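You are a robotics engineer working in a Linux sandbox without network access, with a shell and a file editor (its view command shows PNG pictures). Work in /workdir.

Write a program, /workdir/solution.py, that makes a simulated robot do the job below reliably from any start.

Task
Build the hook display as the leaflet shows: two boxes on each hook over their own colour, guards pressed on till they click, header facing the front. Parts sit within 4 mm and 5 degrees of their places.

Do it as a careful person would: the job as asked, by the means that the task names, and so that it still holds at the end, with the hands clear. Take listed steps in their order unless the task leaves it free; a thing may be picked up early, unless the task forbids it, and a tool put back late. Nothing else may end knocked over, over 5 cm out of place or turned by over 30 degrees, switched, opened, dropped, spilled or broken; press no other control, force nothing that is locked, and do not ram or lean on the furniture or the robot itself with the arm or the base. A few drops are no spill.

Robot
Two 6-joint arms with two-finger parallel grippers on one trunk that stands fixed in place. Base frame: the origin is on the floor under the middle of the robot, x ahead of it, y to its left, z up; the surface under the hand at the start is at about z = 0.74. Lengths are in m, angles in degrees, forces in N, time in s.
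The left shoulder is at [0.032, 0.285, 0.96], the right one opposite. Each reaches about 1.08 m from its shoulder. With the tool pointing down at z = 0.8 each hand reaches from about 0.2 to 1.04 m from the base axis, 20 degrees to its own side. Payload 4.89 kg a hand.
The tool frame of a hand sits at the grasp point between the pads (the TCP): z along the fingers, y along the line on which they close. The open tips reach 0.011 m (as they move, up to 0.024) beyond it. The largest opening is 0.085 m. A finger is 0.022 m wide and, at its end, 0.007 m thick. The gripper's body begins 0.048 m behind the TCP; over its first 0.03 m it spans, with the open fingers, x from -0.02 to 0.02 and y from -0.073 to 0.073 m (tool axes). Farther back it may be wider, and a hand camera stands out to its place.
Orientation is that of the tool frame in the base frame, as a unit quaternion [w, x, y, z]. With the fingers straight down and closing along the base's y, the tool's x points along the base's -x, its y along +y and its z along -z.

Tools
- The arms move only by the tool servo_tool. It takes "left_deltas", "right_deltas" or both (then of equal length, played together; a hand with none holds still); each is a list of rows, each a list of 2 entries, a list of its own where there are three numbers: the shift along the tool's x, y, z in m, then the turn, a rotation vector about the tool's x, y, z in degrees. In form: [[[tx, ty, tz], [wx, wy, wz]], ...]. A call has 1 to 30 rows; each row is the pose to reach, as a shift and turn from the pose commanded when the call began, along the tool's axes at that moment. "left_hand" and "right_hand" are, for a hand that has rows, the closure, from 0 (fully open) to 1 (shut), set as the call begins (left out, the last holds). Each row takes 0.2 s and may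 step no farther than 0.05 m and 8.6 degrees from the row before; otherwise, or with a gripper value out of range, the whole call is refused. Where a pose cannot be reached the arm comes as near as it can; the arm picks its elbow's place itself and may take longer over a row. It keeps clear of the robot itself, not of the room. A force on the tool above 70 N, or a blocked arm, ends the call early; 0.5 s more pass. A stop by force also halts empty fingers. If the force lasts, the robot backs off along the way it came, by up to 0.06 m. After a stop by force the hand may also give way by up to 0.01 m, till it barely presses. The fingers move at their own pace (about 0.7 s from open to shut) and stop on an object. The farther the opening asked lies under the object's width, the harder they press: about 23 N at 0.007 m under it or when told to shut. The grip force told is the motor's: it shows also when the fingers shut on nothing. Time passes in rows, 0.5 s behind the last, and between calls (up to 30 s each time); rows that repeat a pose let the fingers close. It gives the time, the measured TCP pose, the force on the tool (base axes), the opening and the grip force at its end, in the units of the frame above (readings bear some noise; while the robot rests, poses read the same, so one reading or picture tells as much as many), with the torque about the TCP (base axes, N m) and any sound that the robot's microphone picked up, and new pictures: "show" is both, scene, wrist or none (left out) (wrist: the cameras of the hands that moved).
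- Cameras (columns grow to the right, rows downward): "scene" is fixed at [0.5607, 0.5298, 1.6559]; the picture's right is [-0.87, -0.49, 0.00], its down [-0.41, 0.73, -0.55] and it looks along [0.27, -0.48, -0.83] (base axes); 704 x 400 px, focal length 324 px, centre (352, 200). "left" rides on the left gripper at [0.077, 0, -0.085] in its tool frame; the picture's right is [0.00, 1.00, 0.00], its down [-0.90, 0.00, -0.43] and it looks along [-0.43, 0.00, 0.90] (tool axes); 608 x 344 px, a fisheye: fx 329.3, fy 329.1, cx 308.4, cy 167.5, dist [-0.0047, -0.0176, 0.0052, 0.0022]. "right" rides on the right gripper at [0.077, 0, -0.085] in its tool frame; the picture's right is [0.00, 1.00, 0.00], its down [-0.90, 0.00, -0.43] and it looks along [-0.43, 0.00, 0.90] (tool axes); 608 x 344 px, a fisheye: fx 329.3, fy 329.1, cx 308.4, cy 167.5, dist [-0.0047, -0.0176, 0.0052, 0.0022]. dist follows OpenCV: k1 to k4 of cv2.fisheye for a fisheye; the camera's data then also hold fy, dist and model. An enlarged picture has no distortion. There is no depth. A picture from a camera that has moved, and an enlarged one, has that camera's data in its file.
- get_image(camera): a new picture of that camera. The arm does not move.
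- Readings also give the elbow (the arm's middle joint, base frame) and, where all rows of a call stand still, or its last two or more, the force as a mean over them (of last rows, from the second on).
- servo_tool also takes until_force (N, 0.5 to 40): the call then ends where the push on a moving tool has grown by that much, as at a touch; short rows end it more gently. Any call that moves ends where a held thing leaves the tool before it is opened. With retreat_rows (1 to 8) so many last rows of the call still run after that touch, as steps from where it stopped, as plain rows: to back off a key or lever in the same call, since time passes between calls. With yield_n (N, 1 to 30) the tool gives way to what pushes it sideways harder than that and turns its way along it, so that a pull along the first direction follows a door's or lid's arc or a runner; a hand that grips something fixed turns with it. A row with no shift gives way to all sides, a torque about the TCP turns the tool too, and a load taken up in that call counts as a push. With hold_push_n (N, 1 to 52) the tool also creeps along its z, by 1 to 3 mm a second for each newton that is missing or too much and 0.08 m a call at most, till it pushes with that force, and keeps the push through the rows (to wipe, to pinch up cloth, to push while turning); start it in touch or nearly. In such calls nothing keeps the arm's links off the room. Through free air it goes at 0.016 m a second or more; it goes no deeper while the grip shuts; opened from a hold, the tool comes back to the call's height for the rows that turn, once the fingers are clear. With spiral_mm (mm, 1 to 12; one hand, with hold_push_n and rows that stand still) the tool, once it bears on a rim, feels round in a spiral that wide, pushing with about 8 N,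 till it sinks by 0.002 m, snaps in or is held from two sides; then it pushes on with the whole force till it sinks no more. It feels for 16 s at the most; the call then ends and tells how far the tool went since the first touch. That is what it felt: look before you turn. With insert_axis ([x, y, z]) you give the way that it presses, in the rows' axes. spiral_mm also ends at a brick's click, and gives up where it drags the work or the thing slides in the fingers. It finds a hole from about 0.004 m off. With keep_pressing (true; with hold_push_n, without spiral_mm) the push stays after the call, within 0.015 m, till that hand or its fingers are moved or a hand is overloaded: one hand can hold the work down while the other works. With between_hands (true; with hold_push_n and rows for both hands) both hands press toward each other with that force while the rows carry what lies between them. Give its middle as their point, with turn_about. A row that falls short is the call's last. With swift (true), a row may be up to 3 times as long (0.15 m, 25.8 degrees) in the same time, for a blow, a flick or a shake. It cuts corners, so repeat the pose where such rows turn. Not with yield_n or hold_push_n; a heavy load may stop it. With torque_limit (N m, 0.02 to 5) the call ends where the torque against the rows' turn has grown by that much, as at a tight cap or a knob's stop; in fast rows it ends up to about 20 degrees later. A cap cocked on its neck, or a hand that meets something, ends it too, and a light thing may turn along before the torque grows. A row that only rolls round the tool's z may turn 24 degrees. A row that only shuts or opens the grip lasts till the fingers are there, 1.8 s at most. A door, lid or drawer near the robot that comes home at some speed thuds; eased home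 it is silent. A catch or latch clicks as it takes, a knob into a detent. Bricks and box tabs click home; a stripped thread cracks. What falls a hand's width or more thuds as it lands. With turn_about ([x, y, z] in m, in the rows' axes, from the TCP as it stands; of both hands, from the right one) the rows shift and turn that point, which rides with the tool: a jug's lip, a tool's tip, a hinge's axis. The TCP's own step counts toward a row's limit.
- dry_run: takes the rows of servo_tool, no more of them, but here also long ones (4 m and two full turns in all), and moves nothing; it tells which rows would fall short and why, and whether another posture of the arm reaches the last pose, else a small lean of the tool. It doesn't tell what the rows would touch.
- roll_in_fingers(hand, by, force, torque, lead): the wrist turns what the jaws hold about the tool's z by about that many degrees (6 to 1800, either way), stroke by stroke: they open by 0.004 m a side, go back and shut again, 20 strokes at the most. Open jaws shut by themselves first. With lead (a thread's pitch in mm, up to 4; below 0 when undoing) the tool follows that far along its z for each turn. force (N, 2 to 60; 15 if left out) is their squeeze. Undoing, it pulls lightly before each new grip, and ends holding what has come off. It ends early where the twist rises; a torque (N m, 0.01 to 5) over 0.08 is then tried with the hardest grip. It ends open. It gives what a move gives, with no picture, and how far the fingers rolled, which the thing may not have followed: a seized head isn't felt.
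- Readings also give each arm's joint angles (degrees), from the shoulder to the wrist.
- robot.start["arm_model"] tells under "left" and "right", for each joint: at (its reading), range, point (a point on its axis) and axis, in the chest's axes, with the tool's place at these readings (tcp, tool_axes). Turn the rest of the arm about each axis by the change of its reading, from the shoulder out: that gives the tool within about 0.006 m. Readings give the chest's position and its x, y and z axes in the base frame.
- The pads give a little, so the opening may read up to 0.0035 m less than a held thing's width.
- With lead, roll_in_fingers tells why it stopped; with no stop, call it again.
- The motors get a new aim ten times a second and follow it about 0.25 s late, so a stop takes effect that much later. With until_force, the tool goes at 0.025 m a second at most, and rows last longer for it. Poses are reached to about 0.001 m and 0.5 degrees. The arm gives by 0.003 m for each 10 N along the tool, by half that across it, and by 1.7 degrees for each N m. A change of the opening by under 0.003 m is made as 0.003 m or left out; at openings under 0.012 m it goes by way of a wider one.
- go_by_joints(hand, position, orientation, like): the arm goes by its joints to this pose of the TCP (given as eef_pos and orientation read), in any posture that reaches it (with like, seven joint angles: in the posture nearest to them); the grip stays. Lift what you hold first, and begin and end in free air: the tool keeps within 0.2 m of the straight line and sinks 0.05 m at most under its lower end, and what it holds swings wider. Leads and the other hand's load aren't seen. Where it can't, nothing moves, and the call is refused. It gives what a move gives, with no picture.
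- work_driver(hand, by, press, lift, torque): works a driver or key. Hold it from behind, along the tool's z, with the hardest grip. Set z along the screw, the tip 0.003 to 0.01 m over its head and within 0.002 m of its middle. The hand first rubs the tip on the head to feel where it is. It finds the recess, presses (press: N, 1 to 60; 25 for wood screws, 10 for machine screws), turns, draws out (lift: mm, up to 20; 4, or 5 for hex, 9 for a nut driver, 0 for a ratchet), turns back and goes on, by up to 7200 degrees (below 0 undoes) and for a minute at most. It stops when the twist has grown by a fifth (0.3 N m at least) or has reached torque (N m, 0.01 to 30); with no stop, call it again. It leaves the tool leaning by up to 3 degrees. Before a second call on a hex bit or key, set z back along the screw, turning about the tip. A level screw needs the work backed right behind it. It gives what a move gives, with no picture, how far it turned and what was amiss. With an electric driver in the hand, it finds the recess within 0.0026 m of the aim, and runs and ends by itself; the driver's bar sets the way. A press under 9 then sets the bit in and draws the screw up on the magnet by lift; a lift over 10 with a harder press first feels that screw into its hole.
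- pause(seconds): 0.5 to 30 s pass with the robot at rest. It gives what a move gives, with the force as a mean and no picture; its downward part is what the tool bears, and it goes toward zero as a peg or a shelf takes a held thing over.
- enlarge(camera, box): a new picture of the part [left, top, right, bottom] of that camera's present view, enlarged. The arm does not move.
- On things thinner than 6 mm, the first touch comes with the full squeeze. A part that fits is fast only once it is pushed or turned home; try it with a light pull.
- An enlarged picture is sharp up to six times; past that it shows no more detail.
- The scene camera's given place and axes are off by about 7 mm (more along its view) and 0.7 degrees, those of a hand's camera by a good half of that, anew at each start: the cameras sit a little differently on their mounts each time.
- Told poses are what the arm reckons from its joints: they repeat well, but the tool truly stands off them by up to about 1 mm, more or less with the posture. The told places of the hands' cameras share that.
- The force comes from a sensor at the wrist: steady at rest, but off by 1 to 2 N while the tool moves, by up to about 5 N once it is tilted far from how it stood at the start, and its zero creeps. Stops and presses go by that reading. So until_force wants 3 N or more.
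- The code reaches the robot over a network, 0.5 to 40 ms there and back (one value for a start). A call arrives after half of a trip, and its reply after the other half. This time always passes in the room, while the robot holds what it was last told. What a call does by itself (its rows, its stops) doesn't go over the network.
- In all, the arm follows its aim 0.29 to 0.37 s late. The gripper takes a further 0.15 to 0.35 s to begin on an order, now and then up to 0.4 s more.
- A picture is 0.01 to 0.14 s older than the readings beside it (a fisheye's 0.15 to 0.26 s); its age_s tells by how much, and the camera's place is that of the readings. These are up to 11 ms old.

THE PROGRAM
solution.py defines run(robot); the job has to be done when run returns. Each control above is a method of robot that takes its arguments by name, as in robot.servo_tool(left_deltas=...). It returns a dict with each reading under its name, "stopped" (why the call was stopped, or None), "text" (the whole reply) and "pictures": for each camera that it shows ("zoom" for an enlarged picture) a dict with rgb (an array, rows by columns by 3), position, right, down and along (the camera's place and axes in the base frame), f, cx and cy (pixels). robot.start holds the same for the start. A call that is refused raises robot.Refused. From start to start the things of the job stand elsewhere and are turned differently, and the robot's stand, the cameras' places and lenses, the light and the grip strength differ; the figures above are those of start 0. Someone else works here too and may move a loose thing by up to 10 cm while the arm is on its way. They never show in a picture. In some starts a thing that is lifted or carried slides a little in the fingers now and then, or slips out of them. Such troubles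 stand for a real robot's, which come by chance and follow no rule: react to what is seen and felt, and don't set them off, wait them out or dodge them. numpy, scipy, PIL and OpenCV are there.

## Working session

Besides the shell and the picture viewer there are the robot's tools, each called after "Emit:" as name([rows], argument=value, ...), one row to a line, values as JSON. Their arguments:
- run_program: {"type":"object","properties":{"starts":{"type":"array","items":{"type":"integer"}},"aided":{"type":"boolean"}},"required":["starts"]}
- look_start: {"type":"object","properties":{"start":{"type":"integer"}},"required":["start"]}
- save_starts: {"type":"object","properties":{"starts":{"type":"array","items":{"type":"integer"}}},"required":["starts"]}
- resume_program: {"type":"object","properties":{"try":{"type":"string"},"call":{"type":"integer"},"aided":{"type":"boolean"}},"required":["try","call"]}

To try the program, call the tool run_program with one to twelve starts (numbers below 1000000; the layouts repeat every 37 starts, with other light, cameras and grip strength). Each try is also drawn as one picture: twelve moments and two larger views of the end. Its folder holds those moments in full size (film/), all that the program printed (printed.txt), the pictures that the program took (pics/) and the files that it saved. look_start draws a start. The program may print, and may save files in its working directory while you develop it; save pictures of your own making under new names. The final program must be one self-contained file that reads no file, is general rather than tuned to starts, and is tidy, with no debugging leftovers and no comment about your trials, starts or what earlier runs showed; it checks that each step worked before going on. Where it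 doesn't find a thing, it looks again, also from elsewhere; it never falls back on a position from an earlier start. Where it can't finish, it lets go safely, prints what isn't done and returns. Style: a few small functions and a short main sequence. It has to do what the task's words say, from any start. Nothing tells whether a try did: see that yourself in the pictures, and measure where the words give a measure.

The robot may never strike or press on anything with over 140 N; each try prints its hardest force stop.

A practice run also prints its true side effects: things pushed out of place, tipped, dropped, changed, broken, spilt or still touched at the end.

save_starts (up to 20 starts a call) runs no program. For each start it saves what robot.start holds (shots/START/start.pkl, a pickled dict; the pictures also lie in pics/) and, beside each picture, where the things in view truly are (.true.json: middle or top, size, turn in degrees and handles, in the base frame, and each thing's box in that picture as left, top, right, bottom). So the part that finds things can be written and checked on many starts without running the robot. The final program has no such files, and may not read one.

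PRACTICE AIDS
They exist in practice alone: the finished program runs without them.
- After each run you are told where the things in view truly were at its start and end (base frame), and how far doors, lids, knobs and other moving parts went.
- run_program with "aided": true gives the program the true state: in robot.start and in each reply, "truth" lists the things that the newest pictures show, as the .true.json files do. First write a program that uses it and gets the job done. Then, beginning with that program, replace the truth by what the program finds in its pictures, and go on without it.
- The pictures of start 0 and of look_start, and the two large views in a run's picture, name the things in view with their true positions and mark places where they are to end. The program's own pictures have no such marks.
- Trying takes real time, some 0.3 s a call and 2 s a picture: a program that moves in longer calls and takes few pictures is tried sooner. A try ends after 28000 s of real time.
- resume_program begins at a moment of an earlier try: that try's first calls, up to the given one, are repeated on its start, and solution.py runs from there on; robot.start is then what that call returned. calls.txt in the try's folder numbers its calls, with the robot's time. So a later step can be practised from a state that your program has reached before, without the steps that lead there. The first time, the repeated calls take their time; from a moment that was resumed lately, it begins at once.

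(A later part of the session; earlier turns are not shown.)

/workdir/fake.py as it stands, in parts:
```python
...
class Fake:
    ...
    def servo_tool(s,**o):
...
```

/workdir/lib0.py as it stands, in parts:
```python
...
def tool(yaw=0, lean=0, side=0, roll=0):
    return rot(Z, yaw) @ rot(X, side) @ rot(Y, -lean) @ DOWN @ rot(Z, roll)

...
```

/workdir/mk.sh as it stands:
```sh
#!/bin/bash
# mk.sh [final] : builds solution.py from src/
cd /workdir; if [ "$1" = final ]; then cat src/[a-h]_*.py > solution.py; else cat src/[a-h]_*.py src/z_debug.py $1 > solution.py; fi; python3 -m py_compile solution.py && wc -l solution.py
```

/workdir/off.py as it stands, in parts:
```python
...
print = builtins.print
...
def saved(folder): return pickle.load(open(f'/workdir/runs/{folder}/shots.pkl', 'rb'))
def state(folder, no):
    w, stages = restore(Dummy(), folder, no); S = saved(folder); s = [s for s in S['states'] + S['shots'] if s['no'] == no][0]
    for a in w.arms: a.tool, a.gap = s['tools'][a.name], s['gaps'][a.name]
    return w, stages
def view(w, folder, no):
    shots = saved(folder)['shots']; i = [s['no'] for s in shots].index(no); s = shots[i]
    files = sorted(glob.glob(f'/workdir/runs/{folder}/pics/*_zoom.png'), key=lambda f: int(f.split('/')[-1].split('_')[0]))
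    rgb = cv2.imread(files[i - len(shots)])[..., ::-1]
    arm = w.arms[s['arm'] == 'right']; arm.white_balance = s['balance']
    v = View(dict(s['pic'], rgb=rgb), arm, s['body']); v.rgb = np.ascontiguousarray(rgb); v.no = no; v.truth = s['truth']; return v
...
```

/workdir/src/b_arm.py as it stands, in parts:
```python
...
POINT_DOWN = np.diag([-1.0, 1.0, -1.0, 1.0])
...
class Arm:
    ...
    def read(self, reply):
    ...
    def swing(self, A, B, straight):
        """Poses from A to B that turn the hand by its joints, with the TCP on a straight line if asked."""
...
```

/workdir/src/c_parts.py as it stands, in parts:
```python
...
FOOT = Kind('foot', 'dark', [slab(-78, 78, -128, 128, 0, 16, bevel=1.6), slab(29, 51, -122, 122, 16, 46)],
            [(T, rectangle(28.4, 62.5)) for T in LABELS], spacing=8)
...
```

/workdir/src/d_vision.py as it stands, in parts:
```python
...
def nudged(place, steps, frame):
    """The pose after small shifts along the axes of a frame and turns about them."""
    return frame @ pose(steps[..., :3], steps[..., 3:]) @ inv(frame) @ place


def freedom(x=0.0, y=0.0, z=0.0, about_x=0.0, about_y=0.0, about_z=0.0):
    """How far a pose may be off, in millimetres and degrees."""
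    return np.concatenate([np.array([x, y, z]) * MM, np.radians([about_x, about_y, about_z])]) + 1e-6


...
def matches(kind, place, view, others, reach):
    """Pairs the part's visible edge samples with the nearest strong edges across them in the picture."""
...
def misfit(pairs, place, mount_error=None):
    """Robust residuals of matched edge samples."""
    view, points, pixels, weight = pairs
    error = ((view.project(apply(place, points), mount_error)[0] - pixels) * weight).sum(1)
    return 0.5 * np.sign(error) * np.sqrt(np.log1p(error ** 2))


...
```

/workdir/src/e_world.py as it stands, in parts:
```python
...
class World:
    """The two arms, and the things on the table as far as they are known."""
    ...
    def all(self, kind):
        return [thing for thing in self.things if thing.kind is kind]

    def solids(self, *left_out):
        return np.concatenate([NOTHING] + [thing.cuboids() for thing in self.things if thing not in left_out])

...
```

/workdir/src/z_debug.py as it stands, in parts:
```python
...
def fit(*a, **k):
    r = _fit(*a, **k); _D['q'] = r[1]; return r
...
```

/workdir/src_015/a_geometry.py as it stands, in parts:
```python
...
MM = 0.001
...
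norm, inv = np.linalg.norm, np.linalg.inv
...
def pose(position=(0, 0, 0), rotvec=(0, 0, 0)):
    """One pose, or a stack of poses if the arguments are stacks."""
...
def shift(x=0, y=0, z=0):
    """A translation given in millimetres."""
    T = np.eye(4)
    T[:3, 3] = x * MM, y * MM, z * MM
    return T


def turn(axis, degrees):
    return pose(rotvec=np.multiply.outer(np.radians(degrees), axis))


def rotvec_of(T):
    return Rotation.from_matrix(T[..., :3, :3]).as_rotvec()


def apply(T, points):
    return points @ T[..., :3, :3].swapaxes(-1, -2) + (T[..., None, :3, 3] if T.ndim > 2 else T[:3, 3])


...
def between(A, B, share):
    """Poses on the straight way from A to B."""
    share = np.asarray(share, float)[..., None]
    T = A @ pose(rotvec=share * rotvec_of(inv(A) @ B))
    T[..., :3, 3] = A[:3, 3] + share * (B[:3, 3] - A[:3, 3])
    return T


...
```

View /workdir/v/m.png

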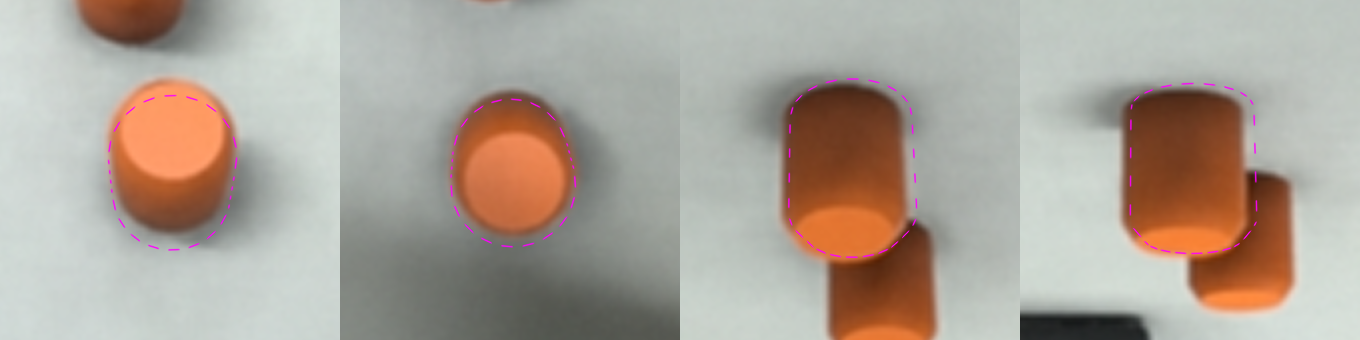

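```bash
cd /workdir && cat > /tmp/t.py <<'E'
exec(open('/workdir/off.py').read())
np.set_printoptions(precision=1,suppress=True,linewidth=200)
for F in sorted(os.listdir('/workdir/runs')):
    if not F.startswith('019'): continue
    S=saved(F); E=[]
    for s in S['shots']:
        a=s['arm']; c=s['tools'][a]@s['arms'][a]['mount']
        d=(np.array(s['pic']['position'])-c[:3,3])*1e3
        E.append((norm(d),s['no'],a[0],s['arms'][a]['held'] is not None and s['things'][s['arms'][a]['held']][0]))
    n=np.array([e[0] for e in E]); print(F,len(n),np.percentile(n,[50,75,90,97,100]),[(round(e[0],1),)+e[1:] for e in sorted(E,key=lambda e:-e[0]) if e[3]][:6])
E
python3 /tmp/t.py
```

```text
019_start10 213 [0.6 0.8 1.  1.3 1.8] [(np.float64(1.2), 49, 'r', 'panel'), (np.float64(0.7), 106, 'r', 'hook'), (np.float64(0.7), 88, 'r', 'hook'), (np.float64(0.7), 170, 'r', 'hook'), (np.float64(0.6), 69, 'r', 'hook'), (np.float64(0.6), 118, 'r', 'hook')]
019_start38 130 [0.5 0.8 1.2 1.8 2.4] [(np.float64(2.4), 307, 'r', 'guard'), (np.float64(2.1), 279, 'r', 'guard'), (np.float64(1.2), 251, 'r', 'guard'), (np.float64(0.8), 400, 'r', 'red box'), (np.float64(0.7), 137, 'l', 'teal box'), (np.float64(0.7), 49, 'r', 'panel')]
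019_start40 127 [0.7 1.  1.6 1.8 2. ] [(np.float64(1.7), 274, 'r', 'guard'), (np.float64(1.4), 246, 'r', 'guard'), (np.float64(1.0), 302, 'r', 'guard'), (np.float64(1.0), 69, 'r', 'hook'), (np.float64(0.9), 466, 'r', 'yellow box'), (np.float64(0.9), 131, 'l', 'teal box')]
019_start41 218 [0.5 0.7 1.  1.5 2.3] [(np.float64(2.3), 246, 'r', 'guard'), (np.float64(2.0), 273, 'r', 'guard'), (np.float64(2.0), 301, 'r', 'guard'), (np.float64(1.2), 455, 'r', 'guard'), (np.float64(1.0), 166, 'r', 'red box'), (np.float64(0.8), 479, 'l', 'header')]
019_start42 139 [0.7 1.  1.3 2.  2.6] [(np.float64(2.5), 308, 'r', 'guard'), (np.float64(2.5), 281, 'r', 'guard'), (np.float64(2.0), 253, 'r', 'guard'), (np.float64(1.5), 55, 'r', 'panel'), (np.float64(1.5), 49, 'r', 'panel'), (np.float64(1.4), 61, 'r', 'panel')]
019_start43 219 [0.6 0.9 1.3 2.  2.5] [(np.float64(2.3), 318, 'r', 'guard'), (np.float64(2.3), 262, 'r', 'guard'), (np.float64(2.3), 290, 'r', 'guard'), (np.float64(1.4), 49, 'r', 'panel'), (np.float64(1.2), 182, 'l', 'teal box'), (np.float64(1.0), 69, 'r', 'hook')]
019_start44 84 [0.7 0.9 1.2 2.6 2.9] [(np.float64(2.7), 305, 'r', 'guard'), (np.float64(2.6), 277, 'r', 'guard'), (np.float64(1.1), 87, 'r', 'panel'), (np.float64(0.6), 145, 'r', 'hook'), (np.float64(0.5), 201, 'l', 'red box'), (np.float64(0.5), 237, 'l', 'yellow box')]
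019_start45 329 [0.8 1.  1.5 2.3 3.6] [(np.float64(3.6), 481, 'r', 'guard'), (np.float64(3.1), 704, 'r', 'guard'), (np.float64(3.0), 804, 'r', 'guard'), (np.float64(2.9), 582, 'r', 'guard'), (np.float64(2.3), 407, 'r', 'guard'), (np.float64(2.1), 851, 'r', 'guard')]
```

```bash
cd /workdir && cat > exp2.py <<'E'

def _run(robot):
    w = World(robot); a = w.arms[1]; out = []
    def err(T): return '%s%s' % ((a.tool[:3, 3] - T[:3, 3]) * 1e3, np.degrees(rotvec_of(a.tool @ inv(T))))
    start = a.tool.copy(); cmd = start.copy()
    def servo(poses):
        nonlocal cmd
        steps = inv(cmd) @ np.array(poses)
        r = robot.servo_tool(right_deltas=np.stack([steps[:, :3, 3], np.degrees(rotvec_of(steps))], 1).tolist()); a.read(r); cmd = poses[-1]; return r
    goals = [pose([0.70, -0.3, 1.0]) @ turn(Y, -40) @ POINT_DOWN, pose([0.68, -0.1, 1.05]) @ turn(Z, 20) @ turn(Y, -80) @ POINT_DOWN @ turn(Z, 70), pose([0.7, -0.25, 1.05]) @ POINT_DOWN, start]
    for G in goals:
        rows = a.swing(cmd, G, True); rows += [rows[-1]] * 2
        for i in range(0, len(rows), 30): r = servo(rows[i:i + 30])
        line = [err(G)]; t = r['clock']
        r = robot.enlarge(camera='right', box=[200, 100, 400, 200]); keys = list(r)
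        if 'right_eef_pos' in r: a.read(r); line.append('pic %.1f ' % (r['clock'] - t) + err(G))
        for k in range(4):
            r = robot.pause(seconds=0.5); a.read(r); line.append('%.1f ' % (r['clock'] - t) + err(G))
        servo([G]); line.append('still ' + err(G))
        for k in range(3):
            H = G @ shift(z=20 * (1 - k % 2)); servo(list(between(cmd, H, np.linspace(0.2, 1, 5))) + [H]); line.append('step ' + err(H)); r = robot.pause(seconds=1); a.read(r); line.append(err(H))
        builtins.print(' | '.join(line))
    builtins.print(keys, r['text'][:900])
E
./mk.sh exp2.py
```

```text
1675 solution.py
```

Emit:
run_program(starts=[0])

```text
start 0: the program ran to its end; ended at 72 s after 55 calls; force stops 0; side effects: none; picture: runs/020_start0/film.png
truly, at the start (base frame, m): peg panel middle [0.981, -0.313, 0.835], turned -74.0 degrees; header sign middle [0.943, -0.042, 0.768], turned 101.0 degrees; display hook middle [0.772, -0.291, 0.779], turned -76.0 degrees; lens wipes box middle [0.739, 0.234, 0.787], turned -117.0 degrees; lens wipes box middle [0.835, 0.348, 0.787], turned -113.0 degrees; display hook middle [0.784, -0.339, 0.779], turned -76.0 degrees; shoe wipes box middle [0.693, 0.377, 0.787], turned -45.0 degrees; shoe wipes box middle [0.866, 0.162, 0.787], turned -113.0 degrees; display hook middle [0.796, -0.388, 0.779], turned -76.0 degrees; stain wipes box middle [0.662, 0.063, 0.787], turned -107.0 degrees; stain wipes box middle [0.796, 0.231, 0.787], turned -73.0 degrees; tip guard middle [0.639, -0.223, 0.75], turned -139.0 degrees; tip guard middle [0.786, -0.225, 0.75], turned -112.0 degrees; tip guard middle [0.642, -0.31, 0.75], turned -122.0 degrees; display foot middle [0.795, -0.05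, 0.763], turned -90.0 degrees; hook rest middle [0.811, -0.333, 0.768], turned -76.0 degrees
truly, at the end (base frame, m): peg panel middle [0.981, -0.313, 0.835], turned -74.0 degrees; header sign middle [0.943, -0.042, 0.768], turned 101.0 degrees; display hook middle [0.772, -0.291, 0.779], turned -76.0 degrees; lens wipes box middle [0.739, 0.234, 0.787], turned -117.0 degrees; lens wipes box middle [0.835, 0.348, 0.787], turned -113.0 degrees; display hook middle [0.784, -0.339, 0.779], turned -76.0 degrees; shoe wipes box middle [0.693, 0.377, 0.787], turned -45.0 degrees; shoe wipes box middle [0.866, 0.162, 0.787], turned -113.0 degrees; display hook middle [0.796, -0.388, 0.779], turned -76.0 degrees; stain wipes box middle [0.662, 0.063, 0.787], turned -107.0 degrees; stain wipes box middle [0.796, 0.231, 0.787], turned -73.0 degrees; tip guard middle [0.639, -0.223, 0.75], turned -139.0 degrees; tip guard middle [0.786, -0.225, 0.75], turned -112.0 degrees; tip guard middle [0.642, -0.31, 0.75], turned -122.0 degrees; display foot middle [0.795, -0.05, 0.763], turned -90.0 degrees; hook rest middle [0.811, -0.333, 0.768], turned -76.0 degrees
  0.1 -0.3][ 0.   0.  -0.1] | step [-0.3 -0.4  0.1][ 0.  -0.1 -0.1] | [-0.3 -0.4  0.1][ 0.   0.  -0.1] | step [ 0.3 -0.4  0. ][ 0.   0.  -0.1] | [ 0.3 -0.4  0. ][ 0.   0.  -0.1] | step [-0.4 -0.3  0.2][ 0.  -0.1 -0.1] | [-0.4 -0.3  0.2][ 0.   0.  -0.1]
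[-0.6 -0.2  0.1][-0.1 -0.   0. ] | 1.1 [-0.6 -0.2  0.2][-0.1 -0.   0. ] | 2.1 [-0.6 -0.2  0.2][-0.1 -0.   0. ] | 3.1 [-0.6 -0.2  0.2][-0.1 -0.   0. ] | 4.2 [-0.6 -0.2  0.2][-0.1 -0.   0. ] | still [-0.6 -0.2  0.2][-0.1 -0.   0. ] | step [-0.6 -0.1  0.4][-0.1 -0.   0. ] | [-0.6 -0.2  0.4][-0.1 -0.   0. ] | step [-0.3 -0.5 -0.1][-0.1 -0.   0. ] | [-0.3 -0.4 -0.1][-0.1 -0.   0. ] | step [-0.2 -0.4 -0.2][-0.1 -0.   0. ] | [ 0.3  0.1 -0.1][-0.1 -0.   0. ]
[-0.2 -0.4  0.5][ 0.   0.1 -0.1] | 1.0 [-0.2 -0.3  0.5][ 0.   0.1 -0.1] | 2.1 [-0.2 -0.3  0.5][ 0.   0.1 -0.1] | 3.1 [-0.2 -0.3  0.5][ 0.   0.1 -0.1] | 4.1 [-0.2 -0.3  0.5][ 0.   0.1 -0.1] | still [-0.2 -0.3  0.5][ 0.   0.1 -0.1] | step [ 0.  -0.4  0.3][ 0.   0.1 -0.1] | [ 0.  -0.4  0.4][ 0.   0.1 -0.1] | step [-0.1 -0.2  0.4][ 0.   0.1 -0.1] | [-0.1 -0.2  0.3][ 0.   0.1 -0.1] | step [ 0.1 -0.5 -0.1][ 0.   0.1 -0.1] | [ 0.1 -0.5  0. ][ 0.   0.1 -0.1]
[-0.2 -0.1 -0.2][ 0.   0.1 -0.1] | 1.1 [-0.2 -0.1 -0.1][ 0.   0.1 -0.1] | 2.1 [-0.2 -0.1 -0.1][ 0.   0.1 -0.1] | 3.2 [-0.2 -0.1 -0.1][ 0.   0.1 -0.1] | 4.2 [-0.2 -0.1 -0.1][ 0.   0.1 -0.1] | still [-0.2 -0.1 -0.1][ 0.   0.1 -0.1] | step [-0.1  0.   0.6][ 0.   0.1 -0.1] | [-0.2  0.   0.7][ 0.   0.1 -0.1] | step [-0.6 -0.2 -0.1][ 0.   0.1 -0.1] | [-0.5 -0.2 -0.2][ 0.   0.1 -0.1] | step [-0.2 -0.2  0.2][ 0.   0.1 -0.1] | [-0.3 -0.2  0.2][ 0.   0.1 -0.1]
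['stopped', 'text', '2.90 times; it has an f, cx and cy of its own', 'pictures'] clock: 72.3
left_eef_pos: [0.5284, 0.1869, 1.0683]
left_orientation: [0.0, 0.0, 1.0, 0.0]
left_ft_force: [0.0, 0.1, 0.7]
left_mean force: [0.01, 0.22, 0.54]
left_wrist_torque: [-0.01, 0.0, 0.0]
left_finger_gap: 0.085
left_grasp_force: 0.1
left_joint angles: [11.6, 2.8, 0.0, 98.1, 100.9, 90.0, 11.6]
left_elbow: [0.0789, 0.409, 1.3839]
right_eef_pos: [0.6625, -0.1952, 1.0236]
right_orientation: [-0.001, 0.001, 1.0, 0.0]
right_ft_force: [-1.1, 0.1, 0.5]
right_mean force: [-1.35, 0.09, 0.69]
right_wrist_torque: [-0.02, -0.15, 0.03]
right_finger_gap: 0.085
right_grasp_force: 0.1
right_joint angles: [8.4, 20.5, 0.0, 83.2, 103.5, 90.0, 8.5]
right_elbow: [0.2061, -0.3909, 1.358]
chest position: [0.0, 0.0002, 0.9602]
chest axes: [[1.0, 0.0, 0.0], [0.0, 1.0, 0.0], [0.0, 0.0, 1.0]]

 ...  | real 55 s
```

```bash
cd /workdir && cat > /tmp/t.py <<'E'
exec(open('/workdir/off.py').read())
np.set_printoptions(precision=1,suppress=True,linewidth=200)
F='019_start44'
S=saved(F)
for s in S['shots']:
    a=s['arm']; T=s['tools'][a]; c=T@s['arms'][a]['mount']; c2=s['arms'][a]['aim']@s['arms'][a]['mount']
    p=np.array(s['pic']['position'])
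    if s['no']<40 or s['no']>250: print(s['no'],a[0],'d',(p-c[:3,3])*1e3,'tool',(p-c[:3,3])@T[:3,:3]*1e3,'aim',(p-c2[:3,3])*1e3,'z',T[:3,2], 'x', T[:3,0], s['pic'].get('age_s'))
print(s['pic'].keys()); print(s['arms']['right']['mount']*1000)
E
python3 /tmp/t.py; cat runs/020_start0/printed.txt | head -1 | cut -c1-400
```

```text
4 r d [-0.3  0.2 -0. ] tool [ 0.2  0.2 -0. ] aim [-0.4 -0.1 -0.2] z [ 0.1  0.  -1. ] x [-1.  -0.3 -0.1] 0.231
8 l d [-0.5 -0.  -0.1] tool [ 0.5 -0.2  0.1] aim [-0.5  0.1 -0.4] z [ 0.1 -0.  -1. ] x [-1.   0.3 -0.1] 0.182
10 l d [-0.6  0.5 -0. ] tool [ 0.7 -0.3 -0.2] aim [-0.5  0.6 -0.2] z [ 0.2 -0.3 -0.9] x [-0.5  0.8 -0.3] 0.212
12 l d [ 0.  -0.7  0. ] tool [ 0.3 -0.6 -0.1] aim [ 0.2 -0.7  0.3] z [ 0.3  0.2 -0.9] x [-0.8 -0.5 -0.3] 0.196
15 r d [-0.1  0.1 -0.1] tool [0.1 0.1 0.1] aim [ 0.1 -0.1  0.1] z [ 0.1  0.  -1. ] x [-1.  -0.3 -0.1] 0.236
17 r d [-0.3 -0.2 -0. ] tool [ 0.4  0.2 -0.1] aim [-0.5  0.1 -0.1] z [ 0.2  0.3 -0.9] x [-0.5 -0.8 -0.3] 0.239
19 r d [ 0.7  0.4 -0.1] tool [-0.4  0.7  0.2] aim [ 0.2  0.1 -0.3] z [ 0.3 -0.2 -0.9] x [-0.8  0.5 -0.3] 0.246
22 r d [-0.1  0.1  0.2] tool [ 0.   0.2 -0.2] aim [-0.1 -0.1  0.2] z [ 0.3  0.2 -0.9] x [-0.8 -0.5 -0.3] 0.228
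24 r d [-0.3 -0.2 -0.1] tool [ 0.4  0.2 -0.1] aim [-0.6 -0.4 -0.1] z [ 0.2  0.3 -0.9] x [-0.5 -0.8 -0.3] 0.234
27 r d [ 1.6 -0.4  0.8] tool [ 1.1  1.4 -0.4] aim [ 1.9 -0.1  0.8] z [ 0.3  0.3 -0.9] x [0.6 0.6 0.4] 0.226
30 l d [-0.6 -0.2 -0. ] tool [ 0.4 -0.4 -0.1] aim [ 0.3  0.1 -0.5] z [ 0.3 -0.2 -0.9] x [-0.8  0.5 -0.3] 0.182
32 l d [-0.4  0.5  0.2] tool [ 0.6 -0.  -0.4] aim [-0.1  0.3  0.1] z [ 0.2 -0.3 -0.9] x [-0.5  0.8 -0.3] 0.211
35 l d [0.8 0.3 0.1] tool [ 0.4 -0.8  0.1] aim [0.8 0.6 0.3] z [ 0.3 -0.3 -0.9] x [ 0.6 -0.6  0.4] 0.202
38 r d [0.9 0.7 0.1] tool [-0.8  0.5  0.7] aim [0.8 0.8 0.1] z [ 0.7  0.1 -0.7] x [-0.7 -0.1 -0.7] 0.24
255 l d [-0.1 -0.2 -0.2] tool [ 0.2 -0.2  0.1] aim [-1.   0.5 -1.1] z [ 0.6  0.  -0.8] x [-0.8  0.  -0.6] 0.205
256 r d [-0.5  0.3  0.4] tool [-0.4  0.5 -0.2] aim [-0.6  0.3  0.4] z [ 0.2  0.7 -0.7] x [-0.2 -0.7 -0.7] 0.23
261 l d [-0.1  0.2 -0.3] tool [0.3 0.2 0.1] aim [-0.2  0.3 -0.1] z [ 0.6  0.  -0.8] x [-0.8 -0.  -0.6] 0.188
262 r d [-0.4  0.3  0.4] tool [-0.5  0.5 -0.2] aim [-0.5  0.3  0.4] z [ 0.2  0.7 -0.7] x [-0.2 -0.7 -0.7] 0.227
265 r d [1.2 0.4 0.5] tool [ 0.7  1.1 -0.2] aim [1.1 0.5 0.6] z [ 0.   0.5 -0.9] x [0.1 0.9 0.5] 0.237
276 l d [-0.7  0.7 -0.1] tool [ 0.7 -0.4 -0.5] aim [-0.2  0.8 -0.2] z [ 0.2 -0.7 -0.7] x [-0.2  0.7 -0.7] 0.201
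277 r d [1.7 0.8 1.7] tool [-0.6  1.8  1.7] aim [1.4 1.  1.8] z [ 0.9  0.5 -0.1] x [-0.5  0.8 -0.2] 0.227
290 l d [ 0.1 -0.6  0.3] tool [-0.1 -0.6 -0.2] aim [ 0.2 -0.9 -0. ] z [ 0.2  0.  -1. ] x [-1.  -0.  -0.2] 0.182
291 r d [1.1 0.8 2.1] tool [-0.4  2.2  1.2] aim [1.3 0.6 2. ] z [ 0.9  0.5 -0.1] x [-0.5  0.8 -0.2] 0.241
294 r d [1.3 0.6 0.3] tool [0.7 1.3 0.1] aim [ 1.   0.1 -0.2] z [ 0.   0.5 -0.9] x [0.  0.9 0.5] 0.222
304 l d [-0.6  0.4 -0.2] tool [ 0.5 -0.5 -0.2] aim [-1.   0.2  0.4] z [ 0.2 -0.6 -0.7] x [-0.2  0.7 -0.7] 0.198
305 r d [1.4 0.6 2.3] tool [-0.7  2.3  1.3] aim [1.4 0.9 2.4] z [ 0.9  0.5 -0.1] x [-0.5  0.8 -0.2] 0.243
318 l d [-0.  -0.3 -0.2] tool [ 0.  -0.3  0.2] aim [ 0.2 -0.1 -0.1] z [ 0.2 -0.  -1. ] x [-1.   0.  -0.2] 0.195
319 r d [1.6 0.8 2.3] tool [-0.6  2.4  1.5] aim [1.4 0.9 2.2] z [ 0.9  0.5 -0.1] x [-0.5  0.8 -0.2] 0.23
dict_keys(['position', 'right', 'down', 'along', 'f', 'cx', 'cy', 'age_s'])
[[   0.5 -902.  -431.7   76.2]
 [1000.     0.4    0.4   -0.9]
 [  -0.2 -431.7  902.   -86. ]
 [   0.     0.     0.  1000. ]]
[ 0.1  0.  -0.3][ 0.  -0.1 -0.1] | 1.0 [ 0.   0.1 -0.3][ 0.   0.  -0.1] | 2.0 [ 0.1  0.1 -0.3][ 0.   0.  -0.1] | 3.1 [ 0.   0.1 -0.3][ 0.   0.  -0.1] | 4.1 [ 0.   0.1 -0.3][ 0.   0.  -0.1] | still [ 0.1  0.1 -0.3][ 0.   0.  -0.1] | step [-0.3 -0.4  0.1][ 0.  -0.1 -0.1] | [-0.3 -0.4  0.1][ 0.   0.  -0.1] | step [ 0.3 -0.4  0. ][ 0.   0.  -0.1] | [ 0.3 -0.4  0. ][ 0.   0.  -0.1] | step [-0.4 -0.3  0
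```

```bash
cd /workdir && cat > /tmp/t.py <<'E'
exec(open('/workdir/off.py').read())
np.set_printoptions(precision=2,suppress=True,linewidth=200)
for F in sorted(os.listdir('/workdir/runs')):
    if not F.startswith('019'): continue
    S=saved(F)
    for a in ('left','right'):
        sh=[s for s in S['shots'] if s['arm']==a]
        A=np.concatenate([np.hstack([s['tools'][a][:3,:3],np.eye(3)]) for s in sh]); b=np.concatenate([np.array(s['pic']['position'])-s['tools'][a][:3,3] for s in sh])
        x=np.linalg.lstsq(A,b,rcond=None)[0]; r=(A@x-b).reshape(-1,3)
        print(F,a[0],'mount',x[:3]*1e3,'delta',x[3:]*1e3,'res',r.std(0)*1e3,np.abs(r).max()*1e3)
E
python3 /tmp/t.py; cat start0/pics/000_right.json
```

```text
019_start10 l mount [ 76.85   0.01 -84.54] delta [-0.26  0.17 -0.03] res [0.15 0.16 0.19] 0.47470429359289246
019_start10 r mount [ 76.83  -0.02 -84.64] delta [0.62 0.01 1.13] res [0.16 0.18 0.18] 0.8565048639431333
019_start38 l mount [ 76.88  -0.04 -84.5 ] delta [-0.41 -0.03  0.02] res [0.2  0.21 0.18] 0.6545838270544277
019_start38 r mount [ 76.84  -0.03 -84.54] delta [0.39 0.49 1.3 ] res [0.18 0.16 0.17] 0.7302998590205008
019_start40 l mount [ 76.93   0.   -84.63] delta [-0.2  -0.24 -0.06] res [0.2  0.2  0.18] 0.5207271562086399
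019_start40 r mount [ 76.8    0.01 -84.52] delta [0.07 0.64 1.24] res [0.2  0.2  0.24] 0.8383462818959677
019_start41 l mount [ 76.87  -0.07 -84.62] delta [ 0.35  0.03 -0.07] res [0.2  0.17 0.17] 0.6175439430303915
019_start41 r mount [ 76.85   0.01 -84.48] delta [-0.47 -0.46  1.27] res [0.16 0.19 0.16] 0.7138190623040247
019_start42 l mount [ 76.83  -0.   -84.66] delta [-0.04  0.41 -0.2 ] res [0.15 0.19 0.18] 0.5036461660778633
019_start42 r mount [ 76.86   0.02 -84.48] delta [ 0.57 -0.49  1.47] res [0.18 0.22 0.16] 0.6755901573053738
019_start43 l mount [ 76.88   0.03 -84.47] delta [0.34 0.08 0.07] res [0.18 0.19 0.15] 0.5788802794612046
019_start43 r mount [ 76.85   0.02 -84.53] delta [-0.45 -0.6   1.49] res [0.19 0.2  0.18] 0.7971880709480156
019_start44 l mount [ 76.96  -0.03 -84.58] delta [ 0.1   0.35 -0.04] res [0.19 0.2  0.15] 0.5163257214875002
019_start44 r mount [ 76.73  -0.01 -84.47] delta [ 0.31 -0.7   1.6 ] res [0.19 0.17 0.18] 0.4569480964644254
019_start45 l mount [ 76.83  -0.02 -84.6 ] delta [-0.41  0.06 -0.1 ] res [0.2  0.19 0.18] 0.7967815493277395
019_start45 r mount [ 76.86   0.03 -84.58] delta [0.7  0.46 1.6 ] res [0.18 0.2  0.18] 1.0315818977794178
{"position": [0.5854, -0.1957, 1.1295], "right": [-0.0008, 1.0, -0.0003], "down": [0.9029, 0.0009, 0.4298], "along": [0.4298, 0.0001, -0.9029], "f": 329.3, "cx": 308.4, "cy": 167.5, "fy": 329.1, "dist": [-0.0047, -0.0176, 0.0052, 0.0022], "model": "fisheye", "age_s": 0.224}
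```

```bash
cd /workdir && cat > /tmp/t.py <<'E'
exec(open('/workdir/off.py').read())
np.set_printoptions(precision=2,suppress=True,linewidth=200)
M=np.array([76.85,0,-84.55])*MM
for F in sorted(os.listdir('/workdir/runs')):
    if not F.startswith('019'): continue
    S=saved(F); w,st=state(F,35) if 35 in [s['no'] for s in S['states']] else state(F,S['states'][0]['no'])
    shots=[s for s in S['shots'] if s['no']<=S['states'][0]['no']]
    foot=w.all(FOOT)[0]; tr=[t for s in shots for t in s['truth'] or [] if t['name']=='display foot'][0]
    views=[view(w,F,s['no']) for s in shots]
    delta={a:np.mean([np.array(s['pic']['position'])-apply(s['tools'][a.name],M) for s in shots if s['arm']==a.name],0) for a in w.arms}
    found=[]
    for v in views:
        seen,score=fit(FOOT,foot.pose,[v],w.solids(foot),freedom(3,3,3,.5,.5,1))
        if score>0.4: found.append(matches(FOOT,seen,v,w.solids(foot),MM))
    P=foot.pose.copy(); P[:2,3]=tr['centre'][:2]
    sp=np.concatenate([freedom(0.3,0.3,about_z=1)]+[freedom(4,4,6,.4,.4,.4),freedom(2,2,2)[:3]]*2)
    def res(x):
        y=x*sp; pl=nudged(P,y[:6],P); out=[x]
        for p in found:
            k=6+9*(p[0].arm is w.arms[1]); out.append(misfit(p,pose(-y[k+6:k+9])@pl,y[k:k+6]))
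        return np.concatenate(out)
    x0=np.concatenate([np.zeros(6)]+[np.concatenate([a.mount_error,np.zeros(3)]) for a in w.arms])/sp
    r=least_squares(res,x0); y=r.x*sp; sd=np.sqrt(np.diag(inv(r.jac.T@r.jac)))*sp
    for i,a in enumerate(w.arms):
        k=6+9*i; print(F,a.name[0],'delta',delta[a]*1e3,'world off',y[k+6:k+9]*1e3,'+-',sd[k+6:k+9]*1e3,'mount',y[k:k+3]*1e3,'was',a.mount_error[:3]*1e3)
E
python3 /tmp/t.py
```

```text
019_start10 l delta [-0.25  0.22 -0.04] world off [0.28 0.07 1.29] +- [0.32 0.31 0.4 ] mount [ 0.64 -4.6   3.27] was [-0.01 -3.83  1.88]
019_start10 r delta [0.59 0.08 1.23] world off [-0.24  0.05 -0.1 ] +- [0.31 0.31 0.35] mount [-1.92  3.78  4.93] was [-1.7   3.31  5.02]
019_start38 l delta [-0.52 -0.07 -0.05] world off [0.75 1.55 1.13] +- [0.32 0.32 0.42] mount [ 3.19 -1.14  4.86] was [ 2.9  -0.46  3.44]
019_start38 r delta [0.41 0.48 1.34] world off [ 0.47  0.   -0.81] +- [0.31 0.31 0.35] mount [-1.24  0.7  -2.09] was [-1.43 -0.6  -0.57]
019_start40 l delta [-0.22 -0.35  0.01] world off [-0.14  0.07  1.02] +- [0.32 0.32 0.41] mount [ 0.37  1.7  -2.03] was [-0.35  2.04 -3.45]
019_start40 r delta [0.14 0.76 1.25] world off [-0.49 -0.55 -0.58] +- [0.32 0.31 0.38] mount [-7.43 -2.67  1.74] was [-7.73 -3.64  2.73]
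019_start41 l delta [ 0.26 -0.05 -0.17] world off [-0.99 -1.1   1.06] +- [0.32 0.31 0.4 ] mount [ 0.46 -2.11  1.2 ] was [ 0.82 -2.39  0.85]
019_start41 r delta [-0.32 -0.4   1.33] world off [ 0.93  0.08 -0.57] +- [0.32 0.31 0.36] mount [ 4.27 -0.47  3.75] was [5.79 0.05 3.95]
019_start42 l delta [-0.    0.39 -0.16] world off [ 0.44 -0.7   0.28] +- [0.32 0.31 0.41] mount [-3.79  0.59 -1.34] was [-4.82  0.94 -1.92]
019_start42 r delta [ 0.36 -0.48  1.46] world off [-0.13  0.08 -1.04] +- [0.32 0.31 0.36] mount [ 1.5 -0.7  8.6] was [ 1.21 -1.46  9.78]
019_start43 l delta [ 0.38  0.31 -0.03] world off [-0.82  0.05  0.82] +- [0.32 0.32 0.41] mount [ 3.7   1.73 12.04] was [ 3.81  1.68 11.66]
019_start43 r delta [-0.41 -0.64  1.44] world off [ 0.09  0.31 -0.18] +- [0.32 0.31 0.37] mount [ 1.33 -1.39  0.4 ] was [ 1.82 -1.24  0.34]
019_start44 l delta [ 0.06  0.32 -0.04] world off [-1.28 -0.27  0.72] +- [0.32 0.31 0.41] mount [ 2.7  -1.99  5.46] was [ 2.71 -1.62  5.08]
019_start44 r delta [ 0.43 -0.58  1.58] world off [-0.81  0.48 -0.73] +- [0.32 0.31 0.37] mount [1.23 2.12 1.64] was [0.92 1.82 2.42]
019_start45 l delta [-0.33  0.02 -0.13] world off [ 0.42 -0.09  0.32] +- [0.32 0.31 0.4 ] mount [-1.28 -1.47  4.34] was [-2.24 -1.52  3.4 ]
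019_start45 r delta [0.86 0.56 1.74] world off [-0.3  -0.92 -1.35] +- [0.31 0.31 0.35] mount [-2.53 -3.46  0.04] was [-2.99 -4.86  1.66]
```

```bash
cd /workdir && cat > creep.py <<'E'
exec(open('/workdir/off.py').read())
def timeline(F, limit=99):
    S=saved(F); log=open(f'/workdir/runs/{F}/log.txt').read().split('\n')
    foot=None; last=None; rows=[]; cur={}
    events=sorted([(s['no'],s) for s in S['shots']],key=lambda e:e[0])
    checks={int(l.split()[0]):l for l in log if 'CHECK' in l or 'INSPECT' in l}
    picks={int(l.split()[0]):' '.join(l.split()[3:5]) for l in log if 'PICK' in l or 'INSPECT' in l}
    for no,s in events:
        for t in s['truth'] or []:
            if t['name']=='display foot': foot=t
        if not foot: continue
        G=inv(pose(foot['centre'])@turn(Z,foot['yaw']+90))
        for t in s['truth'] or []:
            p=apply(G,np.array(t['centre']))*1e3
            if t['name'].endswith('box') and abs(p[2]-84)<3 and abs(p[1])<90 and -30<p[0]<25:
                col=int(round(1-p[1]/76)); r=p[0]>-4; cur[col,r]=p[0]-(12.5 if r else -12)
            if t['name']=='peg panel': cur['p']=p[0]-40
        if no in picks and len(cur)>1:
            rows.append('%4d rear %s front %s panel %2.0f next: %s'%(no,*[' '.join('%4.1f'%cur[c,r] if (c,r) in cur else '   .' for c in range(3)) for r in (True,False)],cur['p'],picks[no]))
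    print(F); print('\n'.join(rows[:limit]))
if __name__=='__main__':
    for F in sys.argv[2:]: timeline(F,int(sys.argv[1]))
E
python3 creep.py 17 019_start38 019_start40 019_start42 019_start43 019_start41
```

```text
019_start38
 144 rear -0.5    .    . front    .    .    . panel -1 next: yellow box
 163 rear -0.5 -1.5    . front    .    .    . panel -1 next: red box
 182 rear -0.5 -1.5 -0.5 front    .    .    . panel -1 next: teal box
 200 rear -1.5 -1.5 -0.5 front -1.0    .    . panel -1 next: yellow box
 218 rear -1.5 -1.5 -0.5 front -1.0 -1.0    . panel -1 next: red box
 236 rear -1.5 -1.5 -1.5 front -1.0 -1.0 -0.0 panel -1 next: guard right
 265 rear -3.5 -2.5 -2.5 front -3.0 -2.0 -1.0 panel -1 next: guard right
 293 rear -4.5 -3.5 -3.5 front -3.0 -4.0 -2.0 panel -1 next: guard right
 320 rear -4.5 -4.5 -4.5 front -4.0 -4.0 -3.0 panel -1 next: header left
 340 rear -4.5 -4.5 -4.5 front -4.0 -4.0 -3.0 panel -1 next: 
 351 rear -4.5 -4.5 -4.5 front -4.0 -4.0 -3.0 panel -1 next: yellow box
 370 rear -4.5 -2.5 -4.5 front -4.0 -7.0 -3.0 panel -1 next: yellow box
 388 rear -4.5  0.5 -4.5 front -4.0 -10.0 -3.0 panel -1 next: red box
 406 rear -4.5  0.5  0.5 front -4.0 -10.0 -3.0 panel -1 next: teal box
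 425 rear -0.5  0.5  0.5 front -6.0 -10.0 -3.0 panel -1 next: teal box
 443 rear -2.5  0.5  0.5 front -0.0 -10.0 -3.0 panel -1 next: yellow box
 461 rear -2.5 -1.5  0.5 front -0.0 -0.0 -3.0 panel -1 next: red box
019_start40
 138 rear -0.5    .    . front    .    .    . panel -1 next: yellow box
 157 rear -0.5 -0.5    . front    .    .    . panel -1 next: red box
 176 rear -0.5 -0.5 -0.5 front    .    .    . panel -1 next: teal box
 194 rear  0.5 -0.5 -0.5 front -0.0    .    . panel -1 next: yellow box
 212 rear -1.5 -0.5 -0.5 front -0.0 -1.0    . panel -1 next: red box
 230 rear -2.5 -0.5 -0.5 front -0.0 -1.0 -0.0 panel -1 next: guard right
 260 rear -2.5 -1.5 -0.5 front -0.0 -2.0 -1.0 panel -1 next: guard right
 288 rear -2.5 -3.5 -1.5 front -0.0 -4.0 -2.0 panel -1 next: guard right
 316 rear -2.5 -4.5 -3.5 front -0.0 -5.0 -3.0 panel -1 next: header left
 336 rear -2.5 -4.5 -3.5 front -0.0 -5.0 -4.0 panel -1 next: 
 347 rear -2.5 -4.5 -3.5 front -0.0 -5.0 -4.0 panel -1 next: yellow box
 366 rear -2.5 -1.5 -3.5 front -0.0 -6.0 -4.0 panel -1 next: red box
 384 rear -2.5 -2.5 -1.5 front -0.0 -7.0 -4.0 panel -1 next: teal box
 404 rear  0.5 -2.5 -4.5 front -0.0 -7.0 -4.0 panel -1 next: yellow box
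 424 rear  0.5 -1.5 -4.5 front -0.0 -0.0 -4.0 panel -1 next: red box
 442 rear  0.5 -2.5 -1.5 front -0.0 -0.0 -0.0 panel -1 next: 
 453 rear  0.5 -2.5 -1.5 front -0.0 -0.0 -0.0 panel -1 next: yellow box
019_start42
 144 rear -0.5    .    . front    .    .    . panel -1 next: yellow box
 164 rear -0.5  0.5    . front    .    .    . panel -1 next: red box
 183 rear -0.5 -0.5  0.5 front    .    .    . panel -1 next: teal box
 201 rear -1.5 -0.5  0.5 front -1.0    .    . panel -1 next: yellow box
 220 rear -1.5 -1.5  0.5 front -1.0 -1.0    . panel -1 next: red box
 238 rear -2.5 -2.5 -0.5 front -2.0 -2.0 -0.0 panel -1 next: guard right
 267 rear -4.5 -3.5 -2.5 front -4.0 -2.0 -1.0 panel -1 next: guard right
 294 rear -6.5 -5.5 -3.5 front -5.0 -4.0 -2.0 panel -1 next: guard right
 321 rear -7.5 -6.5 -5.5 front -5.0 -5.0 -3.0 panel -1 next: header left
 342 rear -7.5 -6.5 -5.5 front -6.0 -5.0 -3.0 panel -1 next: 
 353 rear -7.5 -6.5 -5.5 front -6.0 -5.0 -3.0 panel -1 next: teal box
 371 rear -0.5 -6.5 -4.5 front -6.0 -5.0 -2.0 panel -1 next: yellow box
 391 rear -0.5  1.5 -4.5 front -6.0 -6.0 -2.0 panel -1 next: red box
 410 rear -0.5  1.5  0.5 front -6.0 -6.0 -2.0 panel -1 next: teal box
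 430 rear -2.5  1.5  0.5 front -0.0 -6.0 -2.0 panel -1 next: yellow box
 450 rear -2.5 -0.5  0.5 front -1.0 -0.0 -2.0 panel -1 next: red box
 468 rear -2.5 -0.5 -1.5 front -1.0 -0.0  1.0 panel -1 next: 
019_start43
 132 rear -0.5    .    . front    .    .    . panel -1 next: yellow box
 151 rear -2.5  0.5    . front    .    .    . panel -1 next: red box
 170 rear -3.5 -0.5 -0.5 front    .    .    . panel -1 next: teal box
 189 rear -2.5 -3.5 -0.5 front -1.0    .    . panel -1 next: red box
 207 rear -2.5 -4.5 -1.5 front -2.0    . -0.0 panel -1 next: yellow box
 228 rear -2.5 -2.5 -3.5 front -2.0 -1.0 -1.0 panel -1 next: yellow box
 248 rear -2.5 -2.5 -3.5 front -2.0 -1.0 -1.0 panel -1 next: guard right
 276 rear -3.5 -3.5 -3.5 front -4.0 -1.0 -2.0 panel -1 next: guard right
 304 rear -3.5 -4.5 -4.5 front -6.0 -2.0 -3.0 panel -1 next: guard right
 333 rear -3.8 -4.4 -11.2 front -7.3 -2.0 -8.7 panel -1 next: header left
 369 rear -3.8 -4.4 -11.2 front -7.3 -2.0 -8.7 panel -1 next: 
 380 rear -3.8 -4.4 -11.2 front -7.3 -2.0 -8.7 panel -1 next: teal box
 398 rear -0.8 -4.4 -11.2 front -9.3 -2.0 -8.7 panel -1 next: red box
 418 rear -0.8 -4.4 -0.1 front -9.3 -2.0 -8.6 panel -1 next: yellow box
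 437 rear -0.8 -0.4 -0.1 front -9.3 -2.0 -8.6 panel -1 next: yellow box
 455 rear -0.8 -1.5 -0.1 front -9.3 -2.0 -8.6 panel -1 next: teal box
 475 rear -0.8 -1.5 -0.1 front -0.3 -2.0 -8.6 panel -1 next: yellow box
019_start41
 133 rear  0.5    .    . front    .    .    . panel -1 next: yellow box
 152 rear -1.5  1.5    . front    .    .    . panel -1 next: red box
 172 rear -1.5  1.5 -0.5 front    .    .    . panel -1 next: teal box
 193 rear -0.5  1.5 -0.5 front  1.0    .    . panel -1 next: yellow box
 213 rear -1.5  0.5 -0.5 front -1.0 -0.0    . panel -1 next: red box
 231 rear -1.5  0.5 -1.5 front -3.0 -2.0 -1.0 panel -1 next: guard right
 259 rear -1.5 -0.5 -3.5 front -5.0 -3.0 -1.0 panel -1 next: guard right
 287 rear -1.5 -2.5 -5.5 front -6.0 -5.0 -3.0 panel -1 next: guard right
 322 rear -1.5 -2.5 -5.5 front -6.0 -5.0 -3.0 panel -1 next: 
 332 rear -1.5 -2.5 -5.5 front -6.0 -5.0 -3.0 panel -1 next: teal box
 351 rear  0.5 -3.5 -6.5 front -7.0 -7.0 -4.0 panel -1 next: yellow box
 369 rear -0.5  0.5 -6.5 front -7.0 -9.0 -4.0 panel -1 next: red box
 387 rear -0.5  0.5 -0.5 front -7.0 -9.0 -5.0 panel -1 next: teal box
 406 rear -2.5  0.5 -1.5 front -0.0 -9.0 -6.0 panel -1 next: yellow box
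 424 rear -2.5 -1.5 -1.5 front -2.0 -2.0 -6.0 panel -1 next: red box
 442 rear -2.5 -4.5 -1.5 front -2.0 -2.0 -0.0 panel -1 next: guard right
 468 rear -2.5 -4.5 -2.5 front -3.0 -2.0 -0.0 panel -1 next: header left
```

```bash
cd /workdir && awk '$1>=304 && $1<=372' runs/019_start43/log.txt | cut -c1-150 | head -50; echo; awk '$1>=287 && $1<=325' runs/019_start41/log.txt | cut -c1-150 | head -20; grep -h "PICK header" runs/019*/log.txt | cut -c1-80;  grep -h "backstop" runs/019*/log.txt | awk '{printf "%s%s ", $4,$5}'
```

```text
304 587s    refit panel [303, 304] q 0.79 ok [0.4 0.6 0. ] [ 0.  0. -0.] E [0.6 0.5 1.4] tilt 1
304 587s    refit guard [303, 304] q 0.92 ok [-0.2 -0.1  1. ] [ 0.1 -0.4 -0.3] E [ 0.8 -0.   0.4] tilt 92
304 587s CHECK guard over yellow [ 1.  -0.1  0.2] 0.5 deg done
304 587s PICK guard right grip 0 cost 1.5 [ 741.3 -327.4  750. ]
307 594s    refit guard [307] q 0.86 ok [ 0.1 -0.1 -0. ] [ 0.1 -0.  -0.2] E [ 0.4  0.5 -0. ] tilt 0
313 604s    gap 18.1 force [-0.9  0.3 -1.7]
318 614s    refit panel [317, 318] q 0.63 ok [ 0.3 -0.5  0. ] [-0.   0.1  0. ] E [0.9 0.1 1.4] tilt 1
318 614s    refit guard [317, 318] q 0.56 ok [ 0.5 -1.8 -0.9] [-0.   0.2 -1.1] E [ 0.9 -1.6 -0.9] tilt 92
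319 615s      guard [788.4 -75.7 884.5] [-0.5 -2.  -7.3]
323 625s    backstop left 20 [0.9 0.  0.2]
324 626s      guard [803.1 -76.  885.4] [-6.6 -1.7 -5.6]
325 628s      guard [808.5 -76.5 885.7] [-25.6  -4.8  -6.2]
326 628s      guard [811.1 -76.3 885.7] [-28.5  -4.6  -7.4]
327 629s    heard:  snap
327 629s      guard [820.2 -76.1 884. ] [-12.1  -3.2  -9.5]
327 629s    open right [820.2 -76.1 884. ] [-12.1  -3.2  -9.5]
329 633s    open left None [0.9 0.  0.2]
333 636s    refit panel [332, 333] q 0.71 ok [3.5 0.  0. ] [-0.   0.2  1.2] E [0.5 0.1 1.4] tilt 1
333 636s    refit guard [332, 333] q 0.93 ok [ 0.  -2.1 -0.4] [ 0.2 -1.1  0.7] E [ 0.5 -0.4  0.4] tilt 92
333 636s CHECK guard over red [-0.4 -2.1  0. ] 1.3 deg done
333 636s PICK header left grip 36 cost 3.4 [1003.6  205.9  768. ]
336 645s    refit header [336] q 0.61 ok [-0.8  1.  -0.2] [-0.3 -0.2 -0. ] E [ 0.8  0.9 -0.2] tilt 0
342 655s    gap 4.1 force [ 0.7  0.3 -1.8]
342 655s >>> set down header
345 662s    refit header [345] q 0.80 ok [ 1.1  0.  -1.8] [ 0.2 -0.1 -0.1] E [ 0.9 -0.8 -1.8] tilt 0
347 666s    open left [825.7 329.3 739.9] [0.2 0.  0.2]
349 669s PICK header left grip 112 cost 1.4 [825.8 329.4 767.9]
352 677s    refit header [352] q 0.53 ok [-0.6  1.2 -0.2] [ 0.2 -0.3  0.1] E [ 0.2  0.6 -0.3] tilt 0
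358 687s    gap 4.1 force [ 0.4 -0.7 -2.3]
363 699s    refit panel [362, 363] q 0.94 ok [-0.4 -0.4 -0. ] [-0.  -0.   0.6] E [ 0.  -0.3  1.4] tilt 1
363 699s    refit header [362, 363] q 0.84 ok [ 0.4 -0.5  1. ] [ 0.2 -0.6 -0.2] E [-0.1  0.3  0.6] tilt 0
365 703s    open left [887.3  -0.3 921.9] [0.9 0.6 0.4]
369 706s    refit panel [368, 369] q 0.96 ok [-0.1  0.1 -0. ] [ 0.  -0.1  0. ] E [-0.1 -0.3  1.4] tilt 1
369 706s    refit header [368, 369] q 0.83 ok [ 0.1  0.1 -0.3] [-0.  -0.4  0. ] E [ 0.8 -0.2  0.6] tilt 1
369 706s print evidence 0.069
369 706s CHECK header [ 0.1  0.1 -0.3] 0.4 deg done
369 706s INSPECT

287 588s    refit panel [286, 287] q 0.68 ok [-0.8  2.  -0. ] [ 0.  -0.4  0. ] E [0.3 2.4 1.3] tilt 1
287 588s    refit guard [286, 287] q 0.73 ok [ 0.1 -0.6  0.9] [-0.1  0.4 -0.1] E [ 0.5  1.8 -0.5] tilt 92
287 588s CHECK guard over yellow [ 0.9 -0.6 -0.2] 0.4 deg done
287 588s PICK guard right grip 0 cost 1.3 [ 741.6 -412.7  750. ]
290 595s    refit guard [290] q 0.66 ok [ 0.8 -0.9 -0. ] [0.1 0.  0. ] E [ 0.4 -0.6 -0. ] tilt 0
296 605s    gap 17.5 force [ 1.3 -1.5 -1.6]
301 615s    refit panel [300, 301] q 0.33 FAILED [0. 0. 0.] [-0.  0. -0.] E [0.3 2.4 1.3] tilt 1
301 615s    refit panel [300, 301] q 0.39 FAILED [0. 0. 0.] [-0.  0. -0.] E [0.3 2.4 1.3] tilt 1
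301 615s >>> Setback: the panel is not where it was.
301 615s RECOVER
301 615s >>> set down guard
303 620s    refit guard [303] q 0.61 ok [ 0.1 -0.6 -0.1] [ 0.2  0.  -0. ] E [-0.2 -1.1  0. ] tilt 0
304 621s      guard [ 742.8 -414.   765. ] [ 1.4 -1.8 -1.5]
305 623s      guard [ 743.3 -413.4  739.9] [ 1.2 -1.3 -1. ]
305 623s    open right [ 743.3 -413.4  739.9] [ 1.2 -1.3 -1. ]
322 665s INSPECT
320 606s PICK header left grip 350 cost 2.7 [1041.4   26.7  768. ]
316 607s PICK header left grip 16 cost 2.3 [949.   99.5 768. ]
468 897s PICK header left grip 20 cost 4.8 [1059.7  107.8  768. ]
483 926s PICK header right grip 245 cost 3.1 [816.4 222.  769.1]
321 608s PICK header left grip 14 cost 1.0 [922.2 211.5 768. ]
333 636s PICK header left grip 36 cost 3.4 [1003.6  205.9  768. ]
349 669s PICK header left grip 112 cost 1.4 [825.8 329.4 767.9]
865 1825s PICK header left grip 63 cost 1.6 [874.1 255.5 768. ]
1042 2111s PICK header left grip 56 cost 1.6 [874.2 255.5 767.9]
left10 left20 left110 left0 left0 left10 left20 left70 left70 left0 left0 left10 left0 left0 left20 left0 left0 left0 left20 left110 
```

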